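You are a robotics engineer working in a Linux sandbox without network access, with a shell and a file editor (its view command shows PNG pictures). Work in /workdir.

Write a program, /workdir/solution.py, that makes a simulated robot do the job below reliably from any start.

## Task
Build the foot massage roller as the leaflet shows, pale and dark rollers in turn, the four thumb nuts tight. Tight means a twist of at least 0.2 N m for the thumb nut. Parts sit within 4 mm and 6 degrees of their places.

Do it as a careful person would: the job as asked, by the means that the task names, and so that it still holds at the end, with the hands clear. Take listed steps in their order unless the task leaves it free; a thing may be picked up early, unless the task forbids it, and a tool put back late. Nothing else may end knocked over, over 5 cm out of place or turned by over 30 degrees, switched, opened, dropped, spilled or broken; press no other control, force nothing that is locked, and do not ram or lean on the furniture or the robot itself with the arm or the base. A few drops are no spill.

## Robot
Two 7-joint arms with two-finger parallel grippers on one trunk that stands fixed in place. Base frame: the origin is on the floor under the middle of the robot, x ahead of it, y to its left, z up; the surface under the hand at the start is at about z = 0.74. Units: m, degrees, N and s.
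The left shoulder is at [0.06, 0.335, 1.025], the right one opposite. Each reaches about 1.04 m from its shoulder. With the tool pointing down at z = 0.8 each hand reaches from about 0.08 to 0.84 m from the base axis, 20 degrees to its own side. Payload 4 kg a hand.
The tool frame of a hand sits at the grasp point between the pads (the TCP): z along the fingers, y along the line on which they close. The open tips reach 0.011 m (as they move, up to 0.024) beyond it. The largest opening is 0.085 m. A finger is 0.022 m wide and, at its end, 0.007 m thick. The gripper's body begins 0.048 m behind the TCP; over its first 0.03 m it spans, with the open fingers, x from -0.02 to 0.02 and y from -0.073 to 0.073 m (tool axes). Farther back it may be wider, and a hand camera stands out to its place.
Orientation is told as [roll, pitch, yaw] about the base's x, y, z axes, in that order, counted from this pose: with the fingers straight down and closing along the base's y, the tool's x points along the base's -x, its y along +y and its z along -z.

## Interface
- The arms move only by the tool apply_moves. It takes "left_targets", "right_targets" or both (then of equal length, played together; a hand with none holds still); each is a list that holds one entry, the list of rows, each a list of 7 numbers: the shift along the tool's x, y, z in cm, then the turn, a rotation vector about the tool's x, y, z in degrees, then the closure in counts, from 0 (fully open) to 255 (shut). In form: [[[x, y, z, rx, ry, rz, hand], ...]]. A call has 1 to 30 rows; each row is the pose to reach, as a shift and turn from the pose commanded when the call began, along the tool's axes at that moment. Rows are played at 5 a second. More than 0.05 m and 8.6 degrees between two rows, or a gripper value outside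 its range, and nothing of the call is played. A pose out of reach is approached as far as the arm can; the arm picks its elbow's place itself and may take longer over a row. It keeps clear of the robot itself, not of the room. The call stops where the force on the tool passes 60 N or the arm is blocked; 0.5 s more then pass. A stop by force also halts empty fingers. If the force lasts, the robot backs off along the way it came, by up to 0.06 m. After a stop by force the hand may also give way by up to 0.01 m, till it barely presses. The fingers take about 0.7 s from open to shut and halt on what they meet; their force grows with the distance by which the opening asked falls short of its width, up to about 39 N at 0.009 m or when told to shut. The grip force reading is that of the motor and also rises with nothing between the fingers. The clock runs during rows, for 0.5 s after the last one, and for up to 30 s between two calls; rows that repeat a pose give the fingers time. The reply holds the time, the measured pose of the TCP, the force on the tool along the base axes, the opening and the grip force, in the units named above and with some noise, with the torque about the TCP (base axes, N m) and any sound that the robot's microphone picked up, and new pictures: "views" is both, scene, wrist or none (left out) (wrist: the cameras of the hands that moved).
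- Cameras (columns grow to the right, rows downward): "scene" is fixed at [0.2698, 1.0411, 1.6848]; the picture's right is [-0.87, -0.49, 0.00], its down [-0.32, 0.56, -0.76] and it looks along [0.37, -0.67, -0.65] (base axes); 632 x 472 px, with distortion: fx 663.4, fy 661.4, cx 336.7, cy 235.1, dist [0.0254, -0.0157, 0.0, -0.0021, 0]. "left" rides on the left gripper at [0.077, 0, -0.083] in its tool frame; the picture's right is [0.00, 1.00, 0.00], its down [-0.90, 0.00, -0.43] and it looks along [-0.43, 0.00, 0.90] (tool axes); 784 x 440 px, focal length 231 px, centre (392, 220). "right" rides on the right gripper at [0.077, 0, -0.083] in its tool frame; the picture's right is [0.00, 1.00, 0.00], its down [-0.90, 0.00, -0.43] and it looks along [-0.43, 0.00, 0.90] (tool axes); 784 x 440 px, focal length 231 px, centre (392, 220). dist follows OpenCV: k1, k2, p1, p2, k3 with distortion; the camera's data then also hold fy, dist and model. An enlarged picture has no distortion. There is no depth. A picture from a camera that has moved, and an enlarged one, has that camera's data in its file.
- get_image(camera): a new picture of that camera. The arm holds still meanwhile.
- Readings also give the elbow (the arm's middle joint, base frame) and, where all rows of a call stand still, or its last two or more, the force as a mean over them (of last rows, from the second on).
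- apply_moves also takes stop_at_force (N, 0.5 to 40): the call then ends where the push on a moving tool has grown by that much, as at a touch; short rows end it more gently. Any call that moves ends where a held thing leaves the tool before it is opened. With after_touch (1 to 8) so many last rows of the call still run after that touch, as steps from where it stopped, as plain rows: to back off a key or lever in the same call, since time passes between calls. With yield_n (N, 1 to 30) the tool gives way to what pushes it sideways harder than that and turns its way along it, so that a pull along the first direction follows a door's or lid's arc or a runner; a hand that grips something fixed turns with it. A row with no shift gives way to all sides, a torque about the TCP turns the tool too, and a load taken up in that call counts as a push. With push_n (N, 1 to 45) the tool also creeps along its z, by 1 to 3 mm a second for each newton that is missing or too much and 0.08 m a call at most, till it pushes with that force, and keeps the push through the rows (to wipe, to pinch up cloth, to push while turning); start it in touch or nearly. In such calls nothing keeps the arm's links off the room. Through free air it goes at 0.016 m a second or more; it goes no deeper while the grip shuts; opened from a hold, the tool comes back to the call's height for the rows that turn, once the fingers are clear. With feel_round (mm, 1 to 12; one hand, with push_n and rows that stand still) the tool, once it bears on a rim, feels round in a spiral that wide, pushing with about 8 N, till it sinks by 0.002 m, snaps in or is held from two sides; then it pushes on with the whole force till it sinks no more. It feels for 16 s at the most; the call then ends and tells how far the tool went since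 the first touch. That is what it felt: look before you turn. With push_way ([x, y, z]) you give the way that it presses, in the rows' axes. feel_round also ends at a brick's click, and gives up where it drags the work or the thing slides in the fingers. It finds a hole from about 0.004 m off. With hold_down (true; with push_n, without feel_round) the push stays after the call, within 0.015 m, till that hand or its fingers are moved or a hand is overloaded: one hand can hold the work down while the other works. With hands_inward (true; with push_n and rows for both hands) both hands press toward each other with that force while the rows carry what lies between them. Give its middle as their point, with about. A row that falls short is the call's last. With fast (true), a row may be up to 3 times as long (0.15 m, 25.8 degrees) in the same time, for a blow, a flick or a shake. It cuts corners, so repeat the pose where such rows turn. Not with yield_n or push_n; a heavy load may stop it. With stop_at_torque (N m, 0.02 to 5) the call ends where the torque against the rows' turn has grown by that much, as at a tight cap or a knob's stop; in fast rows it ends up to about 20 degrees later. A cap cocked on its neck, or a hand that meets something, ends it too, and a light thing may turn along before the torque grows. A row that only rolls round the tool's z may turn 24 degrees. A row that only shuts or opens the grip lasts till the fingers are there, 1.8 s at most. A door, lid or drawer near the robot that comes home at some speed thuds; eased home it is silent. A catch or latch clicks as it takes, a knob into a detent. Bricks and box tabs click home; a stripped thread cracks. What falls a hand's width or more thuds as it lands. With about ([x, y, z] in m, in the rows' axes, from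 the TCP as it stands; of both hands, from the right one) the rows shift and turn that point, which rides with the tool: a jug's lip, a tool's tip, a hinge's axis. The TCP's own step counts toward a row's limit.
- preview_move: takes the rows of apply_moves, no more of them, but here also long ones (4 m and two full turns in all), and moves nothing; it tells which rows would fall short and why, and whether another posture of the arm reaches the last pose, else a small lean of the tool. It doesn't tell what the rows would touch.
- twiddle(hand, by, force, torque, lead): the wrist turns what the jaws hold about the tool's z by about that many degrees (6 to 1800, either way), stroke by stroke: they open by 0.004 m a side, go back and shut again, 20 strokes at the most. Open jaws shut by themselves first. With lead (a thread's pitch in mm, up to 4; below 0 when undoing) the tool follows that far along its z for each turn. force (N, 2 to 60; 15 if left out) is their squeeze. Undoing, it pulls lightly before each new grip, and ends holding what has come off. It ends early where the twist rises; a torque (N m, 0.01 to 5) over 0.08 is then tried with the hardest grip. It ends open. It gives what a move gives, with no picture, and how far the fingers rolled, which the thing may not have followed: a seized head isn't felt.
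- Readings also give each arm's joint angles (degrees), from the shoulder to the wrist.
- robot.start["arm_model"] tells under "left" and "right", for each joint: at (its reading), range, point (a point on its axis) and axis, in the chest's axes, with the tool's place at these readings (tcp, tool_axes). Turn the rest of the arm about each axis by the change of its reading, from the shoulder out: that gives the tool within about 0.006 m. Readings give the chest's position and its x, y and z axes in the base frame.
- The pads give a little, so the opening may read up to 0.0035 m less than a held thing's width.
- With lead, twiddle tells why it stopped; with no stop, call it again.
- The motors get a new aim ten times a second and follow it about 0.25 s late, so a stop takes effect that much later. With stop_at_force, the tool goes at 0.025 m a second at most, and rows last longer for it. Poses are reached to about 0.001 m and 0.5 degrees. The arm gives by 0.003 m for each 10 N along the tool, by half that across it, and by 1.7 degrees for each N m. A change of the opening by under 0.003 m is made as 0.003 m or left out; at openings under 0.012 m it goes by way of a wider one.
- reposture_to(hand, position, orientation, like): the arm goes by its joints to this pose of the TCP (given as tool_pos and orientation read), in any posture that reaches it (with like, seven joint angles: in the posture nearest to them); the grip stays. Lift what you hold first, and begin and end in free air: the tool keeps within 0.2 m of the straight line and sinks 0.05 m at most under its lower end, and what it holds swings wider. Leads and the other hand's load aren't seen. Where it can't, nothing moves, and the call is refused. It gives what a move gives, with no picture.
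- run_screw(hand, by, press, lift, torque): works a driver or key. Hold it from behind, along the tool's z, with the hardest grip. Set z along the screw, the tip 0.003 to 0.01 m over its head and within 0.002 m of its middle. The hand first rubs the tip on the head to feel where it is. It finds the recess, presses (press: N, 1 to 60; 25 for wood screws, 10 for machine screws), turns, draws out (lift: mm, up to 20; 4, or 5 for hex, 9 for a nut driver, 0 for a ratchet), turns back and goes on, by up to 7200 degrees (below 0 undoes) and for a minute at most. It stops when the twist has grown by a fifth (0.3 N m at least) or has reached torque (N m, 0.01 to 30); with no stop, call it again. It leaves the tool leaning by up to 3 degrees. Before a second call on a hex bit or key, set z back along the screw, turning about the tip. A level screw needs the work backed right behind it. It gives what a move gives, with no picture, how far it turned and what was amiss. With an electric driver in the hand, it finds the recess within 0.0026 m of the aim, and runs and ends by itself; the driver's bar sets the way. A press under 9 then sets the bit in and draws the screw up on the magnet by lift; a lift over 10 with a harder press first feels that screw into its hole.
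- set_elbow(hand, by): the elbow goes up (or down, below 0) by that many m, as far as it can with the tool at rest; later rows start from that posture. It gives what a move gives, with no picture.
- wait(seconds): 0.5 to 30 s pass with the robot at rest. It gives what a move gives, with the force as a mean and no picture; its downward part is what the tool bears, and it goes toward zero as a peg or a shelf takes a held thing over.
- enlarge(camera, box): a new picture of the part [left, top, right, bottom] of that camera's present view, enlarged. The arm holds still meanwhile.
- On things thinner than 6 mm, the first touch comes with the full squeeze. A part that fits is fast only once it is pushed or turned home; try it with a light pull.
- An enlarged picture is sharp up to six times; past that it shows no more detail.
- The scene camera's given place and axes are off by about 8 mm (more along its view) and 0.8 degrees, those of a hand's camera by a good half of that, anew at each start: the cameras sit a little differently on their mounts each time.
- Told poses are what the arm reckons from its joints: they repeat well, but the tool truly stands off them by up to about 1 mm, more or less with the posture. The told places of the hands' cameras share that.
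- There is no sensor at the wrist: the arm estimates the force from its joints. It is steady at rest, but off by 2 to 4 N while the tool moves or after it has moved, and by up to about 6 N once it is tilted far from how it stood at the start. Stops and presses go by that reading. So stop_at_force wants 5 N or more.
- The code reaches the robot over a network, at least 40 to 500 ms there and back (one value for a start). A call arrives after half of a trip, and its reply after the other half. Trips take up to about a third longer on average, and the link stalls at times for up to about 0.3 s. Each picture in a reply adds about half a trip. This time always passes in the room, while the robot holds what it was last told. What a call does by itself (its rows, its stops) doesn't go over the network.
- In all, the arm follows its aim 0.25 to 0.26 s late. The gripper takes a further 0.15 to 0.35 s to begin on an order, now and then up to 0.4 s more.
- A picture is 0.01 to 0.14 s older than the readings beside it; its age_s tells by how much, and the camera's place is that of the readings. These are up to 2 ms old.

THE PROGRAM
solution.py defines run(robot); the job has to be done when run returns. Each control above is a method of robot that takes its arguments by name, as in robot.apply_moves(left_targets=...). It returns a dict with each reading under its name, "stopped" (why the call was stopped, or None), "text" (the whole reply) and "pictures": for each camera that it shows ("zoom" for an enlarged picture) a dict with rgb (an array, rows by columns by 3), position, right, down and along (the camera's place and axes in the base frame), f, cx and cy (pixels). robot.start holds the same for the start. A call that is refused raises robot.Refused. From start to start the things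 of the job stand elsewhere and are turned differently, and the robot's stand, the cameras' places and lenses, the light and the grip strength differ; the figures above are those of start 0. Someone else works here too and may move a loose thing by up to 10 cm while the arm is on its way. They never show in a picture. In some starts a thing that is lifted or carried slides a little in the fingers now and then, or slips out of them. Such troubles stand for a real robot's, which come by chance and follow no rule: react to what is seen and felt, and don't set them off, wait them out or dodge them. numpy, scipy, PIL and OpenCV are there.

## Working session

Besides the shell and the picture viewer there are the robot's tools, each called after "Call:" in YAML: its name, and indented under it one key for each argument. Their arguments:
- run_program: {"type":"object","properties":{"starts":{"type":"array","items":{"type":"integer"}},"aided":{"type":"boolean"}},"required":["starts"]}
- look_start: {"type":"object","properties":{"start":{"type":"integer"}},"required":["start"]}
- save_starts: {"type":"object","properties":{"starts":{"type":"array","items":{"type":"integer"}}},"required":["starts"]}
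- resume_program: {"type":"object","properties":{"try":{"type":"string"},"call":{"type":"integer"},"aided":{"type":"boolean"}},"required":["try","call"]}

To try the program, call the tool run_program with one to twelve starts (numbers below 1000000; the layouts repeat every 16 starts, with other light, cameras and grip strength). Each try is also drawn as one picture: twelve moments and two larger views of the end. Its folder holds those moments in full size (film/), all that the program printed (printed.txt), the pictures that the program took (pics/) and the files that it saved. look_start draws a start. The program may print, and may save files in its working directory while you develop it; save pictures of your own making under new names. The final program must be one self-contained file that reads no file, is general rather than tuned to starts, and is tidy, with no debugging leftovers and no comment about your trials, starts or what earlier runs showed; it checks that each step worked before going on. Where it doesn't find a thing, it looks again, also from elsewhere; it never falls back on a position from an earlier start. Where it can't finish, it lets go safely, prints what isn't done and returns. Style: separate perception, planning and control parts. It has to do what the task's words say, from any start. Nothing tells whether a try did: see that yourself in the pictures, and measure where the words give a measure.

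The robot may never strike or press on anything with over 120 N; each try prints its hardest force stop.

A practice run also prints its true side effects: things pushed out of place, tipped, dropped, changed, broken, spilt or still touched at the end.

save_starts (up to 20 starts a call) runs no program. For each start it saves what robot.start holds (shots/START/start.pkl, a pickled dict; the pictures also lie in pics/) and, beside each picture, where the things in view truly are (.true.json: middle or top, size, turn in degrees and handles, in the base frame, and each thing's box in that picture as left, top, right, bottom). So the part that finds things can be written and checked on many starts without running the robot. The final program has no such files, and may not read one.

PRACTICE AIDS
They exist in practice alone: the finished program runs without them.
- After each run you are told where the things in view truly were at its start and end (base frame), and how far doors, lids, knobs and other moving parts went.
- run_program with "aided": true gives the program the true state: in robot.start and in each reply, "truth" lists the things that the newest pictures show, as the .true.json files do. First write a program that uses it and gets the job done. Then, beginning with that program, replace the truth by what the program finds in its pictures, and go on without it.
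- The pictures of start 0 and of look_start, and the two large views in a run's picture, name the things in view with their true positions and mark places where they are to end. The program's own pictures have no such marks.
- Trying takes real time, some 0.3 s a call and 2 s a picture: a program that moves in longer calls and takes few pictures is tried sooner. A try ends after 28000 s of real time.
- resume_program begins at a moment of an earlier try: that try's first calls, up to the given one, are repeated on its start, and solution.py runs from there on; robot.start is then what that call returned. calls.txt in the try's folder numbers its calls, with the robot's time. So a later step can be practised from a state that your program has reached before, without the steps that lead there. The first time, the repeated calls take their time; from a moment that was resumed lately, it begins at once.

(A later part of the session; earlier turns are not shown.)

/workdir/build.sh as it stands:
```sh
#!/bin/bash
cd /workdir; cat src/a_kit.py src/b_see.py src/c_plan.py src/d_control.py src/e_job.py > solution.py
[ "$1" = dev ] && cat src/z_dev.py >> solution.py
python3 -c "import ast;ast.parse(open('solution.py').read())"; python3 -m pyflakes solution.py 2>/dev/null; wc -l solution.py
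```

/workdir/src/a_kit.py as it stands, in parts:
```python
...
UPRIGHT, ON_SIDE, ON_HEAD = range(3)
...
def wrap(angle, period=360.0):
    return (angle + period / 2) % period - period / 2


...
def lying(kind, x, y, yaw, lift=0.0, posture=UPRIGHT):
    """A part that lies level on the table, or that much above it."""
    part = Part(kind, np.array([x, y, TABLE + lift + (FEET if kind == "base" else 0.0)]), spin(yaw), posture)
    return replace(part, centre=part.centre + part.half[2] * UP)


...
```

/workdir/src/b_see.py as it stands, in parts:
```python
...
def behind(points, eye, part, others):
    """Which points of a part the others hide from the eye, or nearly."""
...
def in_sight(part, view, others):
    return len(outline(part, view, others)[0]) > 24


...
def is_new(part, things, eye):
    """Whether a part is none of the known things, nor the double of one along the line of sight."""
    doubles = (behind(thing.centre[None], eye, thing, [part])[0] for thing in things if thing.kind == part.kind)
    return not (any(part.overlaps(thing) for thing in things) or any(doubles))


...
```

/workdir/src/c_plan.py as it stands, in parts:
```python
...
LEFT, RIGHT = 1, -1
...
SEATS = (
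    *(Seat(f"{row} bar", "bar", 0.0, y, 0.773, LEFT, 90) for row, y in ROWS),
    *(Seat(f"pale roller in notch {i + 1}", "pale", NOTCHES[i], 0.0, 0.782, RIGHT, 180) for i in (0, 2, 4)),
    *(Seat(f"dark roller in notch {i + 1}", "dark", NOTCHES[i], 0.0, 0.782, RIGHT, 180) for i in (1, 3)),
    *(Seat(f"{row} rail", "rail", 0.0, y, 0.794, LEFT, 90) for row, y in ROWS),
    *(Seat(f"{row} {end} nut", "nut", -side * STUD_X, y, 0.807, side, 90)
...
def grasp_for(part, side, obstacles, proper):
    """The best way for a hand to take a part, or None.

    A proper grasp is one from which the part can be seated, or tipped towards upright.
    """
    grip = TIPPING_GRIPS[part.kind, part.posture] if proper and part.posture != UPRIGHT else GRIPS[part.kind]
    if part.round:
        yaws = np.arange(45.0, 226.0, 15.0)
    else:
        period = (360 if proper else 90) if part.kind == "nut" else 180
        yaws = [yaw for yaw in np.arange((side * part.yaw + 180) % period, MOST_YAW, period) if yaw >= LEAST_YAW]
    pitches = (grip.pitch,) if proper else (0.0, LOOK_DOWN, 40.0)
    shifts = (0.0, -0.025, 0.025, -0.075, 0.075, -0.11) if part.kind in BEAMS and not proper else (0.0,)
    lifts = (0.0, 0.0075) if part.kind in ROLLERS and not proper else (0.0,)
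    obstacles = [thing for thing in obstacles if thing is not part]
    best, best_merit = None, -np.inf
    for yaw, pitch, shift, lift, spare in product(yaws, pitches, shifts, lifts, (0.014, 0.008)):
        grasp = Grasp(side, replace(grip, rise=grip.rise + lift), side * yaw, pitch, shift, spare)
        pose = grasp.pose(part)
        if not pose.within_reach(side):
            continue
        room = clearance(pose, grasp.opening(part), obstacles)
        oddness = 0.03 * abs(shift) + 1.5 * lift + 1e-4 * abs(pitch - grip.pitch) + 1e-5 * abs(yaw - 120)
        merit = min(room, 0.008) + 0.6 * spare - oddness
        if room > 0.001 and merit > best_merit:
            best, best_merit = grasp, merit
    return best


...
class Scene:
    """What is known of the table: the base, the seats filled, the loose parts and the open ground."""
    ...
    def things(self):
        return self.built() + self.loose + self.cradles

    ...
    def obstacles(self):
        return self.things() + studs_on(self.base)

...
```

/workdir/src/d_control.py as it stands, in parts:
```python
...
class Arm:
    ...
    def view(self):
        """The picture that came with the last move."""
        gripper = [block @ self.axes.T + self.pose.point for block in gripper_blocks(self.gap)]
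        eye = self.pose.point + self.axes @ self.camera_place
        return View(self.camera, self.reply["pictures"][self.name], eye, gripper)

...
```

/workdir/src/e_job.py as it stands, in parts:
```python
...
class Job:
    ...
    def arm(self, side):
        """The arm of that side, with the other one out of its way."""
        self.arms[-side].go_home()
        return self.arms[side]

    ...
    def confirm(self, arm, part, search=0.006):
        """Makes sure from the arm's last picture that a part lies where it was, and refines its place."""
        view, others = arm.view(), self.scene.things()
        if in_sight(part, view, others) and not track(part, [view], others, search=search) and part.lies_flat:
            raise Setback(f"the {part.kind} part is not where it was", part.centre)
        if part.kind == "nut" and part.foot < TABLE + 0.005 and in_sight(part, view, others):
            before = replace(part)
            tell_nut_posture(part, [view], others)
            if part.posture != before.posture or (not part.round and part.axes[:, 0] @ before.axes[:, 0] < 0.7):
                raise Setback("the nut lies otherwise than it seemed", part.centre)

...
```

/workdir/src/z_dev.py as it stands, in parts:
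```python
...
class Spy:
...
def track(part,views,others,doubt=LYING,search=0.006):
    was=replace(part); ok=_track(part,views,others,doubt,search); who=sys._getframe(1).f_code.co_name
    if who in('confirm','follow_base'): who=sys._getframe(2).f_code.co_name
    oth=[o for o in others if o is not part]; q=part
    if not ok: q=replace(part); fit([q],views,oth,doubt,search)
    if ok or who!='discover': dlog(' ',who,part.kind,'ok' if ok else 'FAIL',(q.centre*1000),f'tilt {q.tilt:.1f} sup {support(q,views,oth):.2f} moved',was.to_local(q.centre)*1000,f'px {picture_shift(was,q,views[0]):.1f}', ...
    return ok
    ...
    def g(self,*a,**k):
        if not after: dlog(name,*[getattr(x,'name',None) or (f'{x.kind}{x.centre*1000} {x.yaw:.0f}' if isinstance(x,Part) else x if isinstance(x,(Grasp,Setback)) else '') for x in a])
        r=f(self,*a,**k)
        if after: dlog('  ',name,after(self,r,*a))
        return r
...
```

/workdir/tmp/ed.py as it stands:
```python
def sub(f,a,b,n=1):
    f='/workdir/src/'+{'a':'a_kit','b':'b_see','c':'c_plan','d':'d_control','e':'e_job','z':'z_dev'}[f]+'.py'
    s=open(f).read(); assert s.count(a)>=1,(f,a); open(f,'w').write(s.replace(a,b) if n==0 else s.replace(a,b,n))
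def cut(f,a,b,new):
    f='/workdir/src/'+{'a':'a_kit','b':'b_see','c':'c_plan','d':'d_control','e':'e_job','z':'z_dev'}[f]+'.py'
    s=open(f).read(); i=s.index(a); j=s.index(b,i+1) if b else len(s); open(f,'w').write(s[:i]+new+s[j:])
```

```bash
cd /workdir/tmp; python3 - <<'E'
from ed import *
sub('b','''    doubles = (behind(thing.centre[None], eye, thing, [part])[0] for thing in things if thing.kind == part.kind)
''','''    doubles = (behind(thing.centre[None], eye, thing, [part])[0] for thing in things if thing.kind == part.kind
               and (part.kind == "nut" or abs(wrap(thing.yaw - part.yaw, 180)) < 15))
''')
sub('e','''        view, others = arm.view(), self.scene.things()
        if in_sight(part, view, others) and not track(part, [view], others, search=search) and part.lies_flat:
''','''        view, others = arm.view(), self.scene.things()
        plain_to_see = part.lies_flat and (part.posture == UPRIGHT or part.kind == "nut")
        if in_sight(part, view, others) and not track(part, [view], others, search=search) and plain_to_see:
''')
E
cat > t65.py <<'E'
from st import *
import types
s=Scene(); s.base=lying('base',0.65,0.049,-90); s.filled=list(SEATS[:8]); 
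for x in (0.74,0.75,0.759,0.77,0.79,0.81):
  for y in (0.05,0.068,0.10):
    p=lying('rail',x,y,-90); s.loose=[p]
    print(x,y,[(g.side,g.pitch,g.shift,g.spare) for side in (LEFT,RIGHT) if (g:=grasp_for(p,side,s.obstacles(),False))],end=' ; ')
  print()
E
python3 t65.py; sed -i 's/-0.075, 0.075, -0.11) if/-0.075, 0.075, -0.11, -0.135) if/' ../src/c_plan.py; python3 t65.py
```

```text
0.74 0.05 [] ; 0.74 0.068 [] ; 0.74 0.1 [] ; 
0.75 0.05 [] ; 0.75 0.068 [] ; 0.75 0.1 [] ; 
0.759 0.05 [] ; 0.759 0.068 [] ; 0.759 0.1 [] ; 
0.77 0.05 [] ; 0.77 0.068 [] ; 0.77 0.1 [] ; 
0.79 0.05 [] ; 0.79 0.068 [] ; 0.79 0.1 [] ; 
0.81 0.05 [] ; 0.81 0.068 [] ; 0.81 0.1 [] ; 
0.74 0.05 [] ; 0.74 0.068 [] ; 0.74 0.1 [] ; 
0.75 0.05 [] ; 0.75 0.068 [] ; 0.75 0.1 [(1, 25.0, -0.135, 0.008)] ; 
0.759 0.05 [] ; 0.759 0.068 [] ; 0.759 0.1 [(1, 25.0, -0.135, 0.014)] ; 
0.77 0.05 [] ; 0.77 0.068 [] ; 0.77 0.1 [(1, 25.0, -0.135, 0.014)] ; 
0.79 0.05 [] ; 0.79 0.068 [] ; 0.79 0.1 [] ; 
0.81 0.05 [] ; 0.81 0.068 [] ; 0.81 0.1 [] ; 
```

```bash
cd /workdir; sed -i 's/-0.075, 0.075, -0.11, -0.135) if/-0.075, 0.075, -0.11) if/' src/c_plan.py; awk 'length>120{print FILENAME": "FNR}' src/[a-e]*.py; ./build.sh; cp -r src src_bak_ctx8; cp solution.py tmp/final_v2.py; diff <(cat tmp/final_v1.py) solution.py | head -420
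```

```text
1761 solution.py
59c59
<     A nut or a bar also has a posture: upright, on its side, or on its head.
---
>     A nut, bar or rail also has a posture: upright, on its side, or on its head.
99a100,104
>     @property
>     def lies_flat(self):
>         """Whether the part lies level on the table or on the rollers' rest."""
>         return self.tilt < 4 and self.foot < TABLE + CRADLE_LIFT + 0.004
> 
119c124,125
<         return other.distance(spine).min() < 0.003 and min(self.top, other.top) - max(self.foot, other.foot) > 0.007
---
>         shared = np.minimum(spine[:, 2] + self.half[2], other.top) - np.maximum(spine[:, 2] - self.half[2], other.foot)
>         return ((other.distance(spine) < 0.003) & (shared > 0.007)).any()
238a245,246
>     if kind == "steel":
>         return ramp(red, 0.05, 0.10) * ramp(red, 0.34, 0.28) * ramp(yellow, 0.02, -0.07)
306c314
<     half = HALF[kind]
---
>     half = lying(kind, 0, 0, 0, posture=posture).half
544,548c552,567
< def tell_bar_posture(bar, views, others):
<     """Gives a bar the posture that the views bear out best."""
<     others = [other for other in others if other is not bar]
<     trials = [lying("bar", *bar.centre[:2], bar.yaw + turn, bar.foot - TABLE, posture)
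<               for turn, posture in ((0, UPRIGHT), (0, ON_SIDE), (180, ON_SIDE), (0, ON_HEAD))]
---
> def lies_on_others(part, things):
>     return any(thing.spacing(part) < 0 for thing in things if thing.kind not in ("nut", "cradle"))
> 
> 
> def slanted(parts, angles):
>     """Copies of level parts with one end raised by each of the angles."""
>     slants = Rotation.from_rotvec(np.outer(angles, Y), degrees=True).as_matrix()
>     return [replace(part, axes=part.axes @ slant) for part, slant in product(parts, slants)]
> 
> 
> def tell_beam_posture(beam, views, others):
>     """Gives a bar or rail the posture and slant that the views bear out best. The last posture is the least likely."""
>     others = [other for other in others if other is not beam]
>     ways = [(0, UPRIGHT), (0, ON_SIDE)] + [(180, ON_SIDE), (0, ON_HEAD)] * (beam.kind == "bar")
>     levels = [lying(beam.kind, *beam.centre[:2], beam.yaw + turn, beam.foot - TABLE, posture) for turn, posture in ways]
>     trials = slanted(levels, (0, -14, 14) if lies_on_others(beam, others) else (0,))
551,552c570,572
<     best = max(trials, key=lambda trial: support(trial, views, others) - 0.06 * (trial.posture == ON_HEAD))
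<     bar.centre, bar.axes, bar.posture = best.centre, best.axes, best.posture
---
>     best = max(trials, key=lambda trial: support(trial, views, others) - 0.06 * (trial.posture == levels[-1].posture)
>                - 0.2 * any(trial.overlaps(other) for other in others))
>     beam.centre, beam.axes, beam.posture = best.centre, best.axes, best.posture
568a589,610
> def axle_shown(roller, views):
>     """The share of a roller's two axle ends at which the views show steel."""
>     points = roller.to_world([line(s * 0.057 * X, X, 0.007) for s in (-1, 1)])
>     shown = np.array([view.shows(view.project(points)) for view in views])
>     steel = np.array([likeness("steel", *view.tones(view.colours(view.project(points)))) for view in views])
>     return np.mean((steel * shown).sum(0) / (shown.sum(0) + 0.3))
> 
> 
> def tell_roller_slant(roller, views, others):
>     """Gives a roller that lies on other parts the place and slant that its edges and its axle bear out best."""
>     others = [other for other in others if other is not roller]
>     guesses = [guess for lift in np.linspace(0.0, 0.06, 16)
>                for guess in candidates(roller.kind, views, roller.centre[:2], np.full(2, 0.055), lift)
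>                if abs(roller.to_local(guess.centre)[1]) < 0.02
>                and not any(guess.overlaps(other) for other in others if other.kind in ROLLERS)]
>     trials = [replace(roller)] + slanted(guesses, (-24, -12, 0, 12, 24))
>     for trial in trials:
>         fit([trial], views, others, ANYHOW)
>     best = max(trials, key=lambda trial: support(trial, views, others) + axle_shown(trial, views))
>     roller.centre, roller.axes = best.centre, best.axes
> 
> 
581c623,624
<     doubles = (behind(thing.centre[None], eye, thing, [part])[0] for thing in things if thing.kind == part.kind)
---
>     doubles = (behind(thing.centre[None], eye, thing, [part])[0] for thing in things if thing.kind == part.kind
>                and (part.kind == "nut" or abs(wrap(thing.yaw - part.yaw, 180)) < 15))
587a631
>     alike = ROLLERS if kind in ROLLERS else ("rail",) if kind == "rail" else HALF
591c635
<             if not is_new(part, known(), close[0].eye):
---
>             if not is_new(part, [thing for thing in known() if thing.kind in alike], close[0].eye):
592a637
>             askew = kind in ROLLERS and lies_on_others(part, known())
595,597c640,645
<             elif kind == "bar":
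<                 tell_bar_posture(part, close, known())
<             if not (track(part, close, known(), ANYHOW, 0.010) and looks_right(part, close, known())):
---
>             elif kind in BEAMS:
>                 tell_beam_posture(part, close, known())
>             elif askew:
>                 tell_roller_slant(part, close, known())
>             if not (track(part, close, known(), ANYHOW, 0.004 if askew else 0.010)
>                     and looks_right(part, close, known()) and (not askew or axle_shown(part, close) > 0.3)):
598a647
>             borne = any(thing.spacing(part) < 0 for thing in known() if thing.kind != "nut")
601c650,651
<             if abs(level.foot - part.foot) + abs(level.top - part.top) < 0.010 and track(level, close, known()):
---
>             off_level = abs(level.foot - part.foot) + abs(level.top - part.top)
>             if off_level < (0.026 if kind == "nut" and not borne else 0.010) and track(level, close, known()):
603,604c653
<             bearers = (thing.spacing(part) < 0 for thing in known() if thing.kind != "nut")
<             if (part.foot < TABLE + 0.013 or any(bearers)) and is_new(part, known(), close[0].eye):
---
>             if (borne or abs(part.foot - TABLE - 0.004) < 0.009) and is_new(part, known(), close[0].eye):
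625c674
< WRIST_REACH, LEAST_BEND = 0.722, 11.0
---
> WRIST_REACH, SPARE_REACH, LEAST_BEND = 0.722, 0.007, 11.0
632c681
< NUT_TIPPING, BAR_TIPPING = 68.0, 55.0
---
> NUT_TIPPING, BAR_TIPPING, RAIL_TIPPING = 68.0, 55.0, 42.0
685c734
<     def within_reach(self, side):
---
>     def within_reach(self, side, stretch=0.0):
687c736
<         return (max(np.linalg.norm(pose.wrist(side)) for pose in (self, raised)) < WRIST_REACH
---
>         return (max(np.linalg.norm(pose.wrist(side)) for pose in (self, raised)) < WRIST_REACH + stretch
757a807
>     ("rail", ON_SIDE): Grip(0.0, 0.013, 0.0),
841,842c891,892
< def seats_within_reach(base):
<     return abs(base.yaw - SQUARE) < 12 and all(seat.hand_pose(base).within_reach(seat.side) for seat in SEATS)
---
> def seats_within_reach(base, seats, stretch):
>     return abs(base.yaw - SQUARE) < 12 and all(seat.hand_pose(base).within_reach(seat.side, stretch) for seat in seats)
845,848c895,898
< def drawing_pose(base, side):
<     """The pose in which a hand pinches the near stud on its side."""
<     x, y, _ = base.to_world([-side * STUD_X, -STUD_Y, 0.0])
<     return Pose(np.array([x, y, STUD_TIP - 0.010]), 180 * side + base.yaw - SQUARE, LOOK_DOWN)
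---
> def drawing_pose(base, side, floor):
>     """The pose in which a hand pinches the near stud on its side, or the nut on it, above a height."""
>     x, y, _ = base.to_world([-side * STUD_X, -STUD_Y - 0.004, 0.0])
>     return Pose(np.array([x, y, max(STUD_TIP - 0.010, floor + 0.029)]), 180 * side + base.yaw - SQUARE, LOOK_DOWN)
884a935
>     lifts = (0.0, 0.0075) if part.kind in ROLLERS and not proper else (0.0,)
887,888c938,939
<     for yaw, pitch, shift, spare in product(yaws, pitches, shifts, (0.014, 0.008)):
<         grasp = Grasp(side, grip, side * yaw, pitch, shift, spare)
---
>     for yaw, pitch, shift, lift, spare in product(yaws, pitches, shifts, lifts, (0.014, 0.008)):
>         grasp = Grasp(side, replace(grip, rise=grip.rise + lift), side * yaw, pitch, shift, spare)
893c944
<         oddness = 0.03 * abs(shift) + 1e-4 * abs(pitch - grip.pitch) + 1e-5 * abs(yaw - 120)
---
>         oddness = 0.03 * abs(shift) + 1.5 * lift + 1e-4 * abs(pitch - grip.pitch) + 1e-5 * abs(yaw - 120)
900,902c951,961
< def nut_tipping_pose(spot, side):
<     """About the pose in which a hand lays a nut down on a spot, tipped by a quarter."""
<     return Pose(np.array([*spot.centre[:2], TABLE + 0.02]), 90.0 * side, NUT_TIPPING)
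---
> def beam_tipping_pose(pose, beam, angle):
>     """The pose of a hand that holds a lying bar or rail, once it has tipped it by an angle on one edge."""
>     edge_point = beam.to_world(-beam.half * [0, np.sign(angle), 1])
>     turn = Rotation.from_rotvec(angle * beam.axes[:, 0], degrees=True).as_matrix()
>     return pose_of(edge_point + turn @ (pose.point - edge_point), turn @ pose.axes, pose.yaw)
> 
> 
> def tipped_beam(beam, angle):
>     """A bar or rail as it lies on its next face."""
>     x, y, _ = beam.to_world(-np.sign(angle) * beam.half[1:].sum() * Y)
>     return lying(beam.kind, x, y, beam.yaw, beam.foot - TABLE, beam.posture - 1)
905,907c964,966
< def bar_tipping_spot(base, posture, shift=0.0):
<     """A bar on the middle of the base's board, where there is room to tip it towards the robot."""
<     x, y, _ = base.to_world([0.0, 0.005 - shift, 0.0])
---
> def bar_tipping_spot(base, posture):
>     """A bar on the middle of the base's board, where there is room under the hand to tip it towards the robot."""
>     x, y, _ = base.to_world(0.005 * Y)
911,915c970,976
< def bar_tipping_pose(pose, bar):
<     """The pose of a hand that holds a lying bar, once it has tipped it beyond its balance on one edge."""
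<     edge_point = bar.to_world(-bar.half * [0, 1, 1])
<     turn = Rotation.from_rotvec(BAR_TIPPING * bar.axes[:, 0], degrees=True).as_matrix()
<     return pose_of(edge_point + turn @ (pose.point - edge_point), turn @ pose.axes, pose.yaw)
---
> def can_tip(spot, side, obstacles):
>     """Whether a hand has reach and room to tip a nut or rail on a spot of the table."""
>     pose = Pose(np.array([*spot.centre[:2], TABLE + 0.02]), 90.0 * side, NUT_TIPPING)
>     if spot.kind == "rail":
>         over = Pose(spot.centre + 0.025 * UP, 180.0 * side, 0.0)
>         pose = beam_tipping_pose(over, spot, -side * RAIL_TIPPING).shifted(0.02 * side * Y)
>     return pose.within_reach(side) and clearance(pose, 0.04, obstacles) > 0.01
931a993,995
>     def beside_base(self):
>         return [thing for thing in self.loose + self.cradles if self.base.distance(thing.centre) > 0]
> 
942a1007,1014
>     def next_parts(self, seat):
>         """The parts to deal with for a seat, best first: those that lie askew in its way, else those of its kind."""
>         goal = seat.part_on(self.base).centre
>         askew = [part for part in self.loose
>                  if not part.lies_flat and (part.kind == seat.kind or self.base.spacing(part) < 0)]
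>         return sorted(askew or (part for part in self.loose if part.kind == seat.kind),
>                       key=lambda part: (part.kind != seat.kind, np.linalg.norm(part.centre - goal)))
> 
947,948c1019
<             beside = [thing for thing in self.loose + self.cradles if self.base.distance(thing.centre) > 0]
<             others = self.built() + [seat.part_on(self.base) for seat in seats] + beside
---
>             others = self.built() + [seat.part_on(self.base) for seat in seats] + self.beside_base()
968a1040
>             close, others = nearest(views, part), [thing for thing in self.things() if thing is not part]
970,972c1042,1046
<                 tell_nut_posture(part, nearest(views, part), self.things())
<             elif part.kind == "bar" and part.tilt < 1:
<                 tell_bar_posture(part, nearest(views, part), self.things())
---
>                 tell_nut_posture(part, close, others)
>             elif part.kind in BEAMS and part.tilt < 1:
>                 tell_beam_posture(part, close, others)
>             elif part.kind in ROLLERS and not part.lies_flat:
>                 tell_roller_slant(part, close, others)
974c1048,1049
<             if not track(part, nearest(views, part), self.things(), doubt):
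---
>             if not track(part, close, others, doubt) or any(
>                     part.overlaps(thing) for thing in others if thing.kind == part.kind):
1006,1008c1081,1087
<     def base_goal(self):
<         """The nearest place for the base with all seats in reach and with room on the way there."""
<         fixed = [thing for thing in self.loose + self.cradles if thing.kind != "nut"]
---
>     def base_goal(self, hemmed_in):
>         """The nearest place for the base with all seats in reach, and room on the way and at a hemmed-in part."""
>         fixed = [thing for thing in self.beside_base() if thing.kind != "nut"]
> 
>         def hinders(goal):
>             there = [goal, *studs_on(goal), *(seat.part_on(goal) for seat in self.filled), *fixed]
>             return bool(hemmed_in) and not any(grasp_for(hemmed_in, side, there, False) for side in (LEFT, RIGHT))
1014c1093
<                     + 20 * max(0.008 - way, 0) + 3 * max(0.03 - there, 0))
---
>                     + 20 * max(0.008 - way, 0) + 3 * max(0.03 - there, 0) + 0.15 * hinders(goal))
1017,1018c1096
<         goals = [goal for goal in goals if seats_within_reach(replace(goal, centre=goal.centre + 0.004 * X))]
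<         return min(goals, key=cost)
---
>         return min((goal for goal in goals if seats_within_reach(goal, SEATS, -SPARE_REACH / 2)), key=cost)
1023c1101
<         nuts = [part for part in self.loose if part.kind == "nut"
---
>         nuts = [part for part in self.beside_base() if part.kind == "nut"
1030c1108
<         A nut that is not upright needs room to be tipped, and to roll.
---
>         A nut or rail that is not upright needs room to be tipped.
1034c1112
<         to_tip = part.kind == "nut" and part.posture != UPRIGHT
---
>         to_tip = part.kind != "bar" and part.posture != UPRIGHT
1042d1119
<             turn = nut_tipping_pose(spot, side)
1044c1121
<                     and (not to_tip or (turn.within_reach(side) and clearance(turn, 0.04, others) > 0.01))
---
>                     and (not to_tip or can_tip(spot, side, others))
1354c1431,1432
<         if in_sight(part, view, others) and not track(part, [view], others, search=search):
---
>         plain_to_see = part.lies_flat and (part.posture == UPRIGHT or part.kind == "nut")
>         if in_sight(part, view, others) and not track(part, [view], others, search=search) and plain_to_see:
1426,1430c1504,1510
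<     def tip_bar(self, arm):
<         """Stands the held bar on one edge on the base's board, and lets it sink onto its next face."""
<         base = self.scene.base
<         spot = bar_tipping_spot(base, arm.held.posture)
<         yaw = arm.side * 180 + (-90 if arm.held.axes[0, 0] > 0 else 90)
---
>     def tip_beam(self, arm):
>         """Stands the held bar or rail on one edge beyond its balance, and lets it sink onto its next face."""
>         if arm.held.kind == "bar":
>             spot, angle = bar_tipping_spot(self.scene.base, arm.held.posture), BAR_TIPPING
>             yaw = arm.side * 180 + (-90 if arm.held.axes[0, 0] > 0 else 90)
>         else:
>             (spot, yaw), angle = self.place_to_lay(arm, arm.side, ()), -arm.side * RAIL_TIPPING
1432c1512
<         pose = bar_tipping_pose(arm.pose_to_put(spot, yaw), spot)
---
>         pose = beam_tipping_pose(arm.pose_to_put(spot, yaw), spot, angle)
1436,1437c1516,1517
<         arm.move(pose.shifted(0.002 * UP - 0.03 * spot.axes[:, 1]), shift=0.004)
<         self.scene.loose.append(bar_tipping_spot(base, spot.posture - 1, spot.half[1] + spot.half[2]))
---
>         arm.move(pose.shifted(0.002 * UP - 0.03 * np.sign(angle) * spot.axes[:, 1]), shift=0.004)
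>         self.scene.loose.append(tipped_beam(spot, angle))
1442,1445c1522,1529
<         """Moves a part to a free place where a hand can take it, or one step nearer to lying upright."""
<         tumbled = part.posture != UPRIGHT
<         for proper, mover in product((True, False), (side, -side)):
<             if grasp := grasp_for(part, mover, self.scene.obstacles(), proper):
---
>         """Moves a part to a free place where a hand can take it, or one step nearer to lying upright.
> 
>         At need a finger goes in between two rollers, or the base is drawn aside.
>         """
>         tumbled, everything = part.posture != UPRIGHT, self.scene.obstacles()
>         unyielding = [thing for thing in everything if thing.kind not in ROLLERS or part.kind not in ROLLERS]
>         for obstacles, proper, mover in product((everything, unyielding), (True, False), (side, -side)):
>             if grasp := grasp_for(part, mover, obstacles, proper):
1447,1448c1531,1532
<                 if proper and tumbled and part.kind == "bar":
<                     return self.tip_bar(self.arms[mover])
---
>                 if proper and tumbled and part.kind in BEAMS:
>                     return self.tip_beam(self.arms[mover])
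1449a1534,1535
>         if part.kind != "nut" and part.lies_flat and self.scene.base.spacing(part) < 0.04:
>             self.move_base(part)
1454,1459c1540,1541
<         scene = self.scene
<         goal = seat.part_on(scene.base).centre
<         for _ in range(6):
<             parts = sorted((part for part in scene.loose if part.kind == seat.kind),
<                            key=lambda part: np.linalg.norm(part.centre - goal) - 10 * (part.foot > TABLE + 0.012))
<             if not parts:
---
>         for _ in range(8):
>             if not (parts := self.scene.next_parts(seat)):
1462,1463c1544,1545
<                 level = part.posture == UPRIGHT and (part.tilt < 4 or part.kind != "nut")
<                 if level and (grasp := grasp_for(part, seat.side, scene.obstacles(), True)):
---
>                 fits = part.kind == seat.kind and part.posture == UPRIGHT and part.lies_flat
>                 if fits and (grasp := grasp_for(part, seat.side, self.scene.obstacles(), True)):
1471c1553
<         """Pinches the two near studs and slides the base to a goal."""
---
>         """Pinches the two near studs above what is built on them, and slides the base to a goal."""
1473c1555,1556
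<         for height in (TRAVEL, STUD_TIP + 0.032):
---
>         floor = max(thing.top for thing in self.scene.built() if thing.kind != "nut")
>         for height in (TRAVEL, STUD_TIP + 0.036):
1476c1559
<                 arm.move(drawing_pose(base, arm.side).at_height(height), look=True)
---
>                 arm.move(drawing_pose(base, arm.side, floor).at_height(height), look=True)
1479c1562
<             if arm.descend(drawing_pose(base, arm.side), 12):
---
>             if arm.descend(drawing_pose(base, arm.side, floor), 12):
1484c1567
<         if not all(0.003 < arm.gap < 0.009 for arm in arms):
---
>         if any(arm.gap < 0.003 for arm in arms):
1487c1570
<         move_together(arms, [[drawing_pose(step, arm.side) for step in path] for arm in arms])
---
>         move_together(arms, [[drawing_pose(step, arm.side, floor) for step in path] for arm in arms])
1490c1573
<             arm.opening = 0.03
---
>             arm.opening = arm.gap + 0.016
1496c1579,1580
<     def bring_base_near(self):
---
>     def move_base(self, hemmed_in=None):
>         """Clears the way, and draws the base to where all seats are in reach and there is room round it."""
1498,1500c1582
<         if seats_within_reach(scene.base):
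<             return
<         goal = scene.base_goal()
---
>         goal = scene.base_goal(hemmed_in)
1521c1603
<             shifts = [[0.0, -0.11, 0.02], [0.0, 0.0, 0.0]]
---
>             shifts = [[0.0, -0.11, 0.02], [0.08, -0.06, 0.01], [0.0, 0.0, 0.0]]
1656c1738,1739
<                 self.bring_base_near()
---
>                 if not seats_within_reach(self.scene.base, self.still_to_do(), SPARE_REACH):
>                     self.move_base()
```

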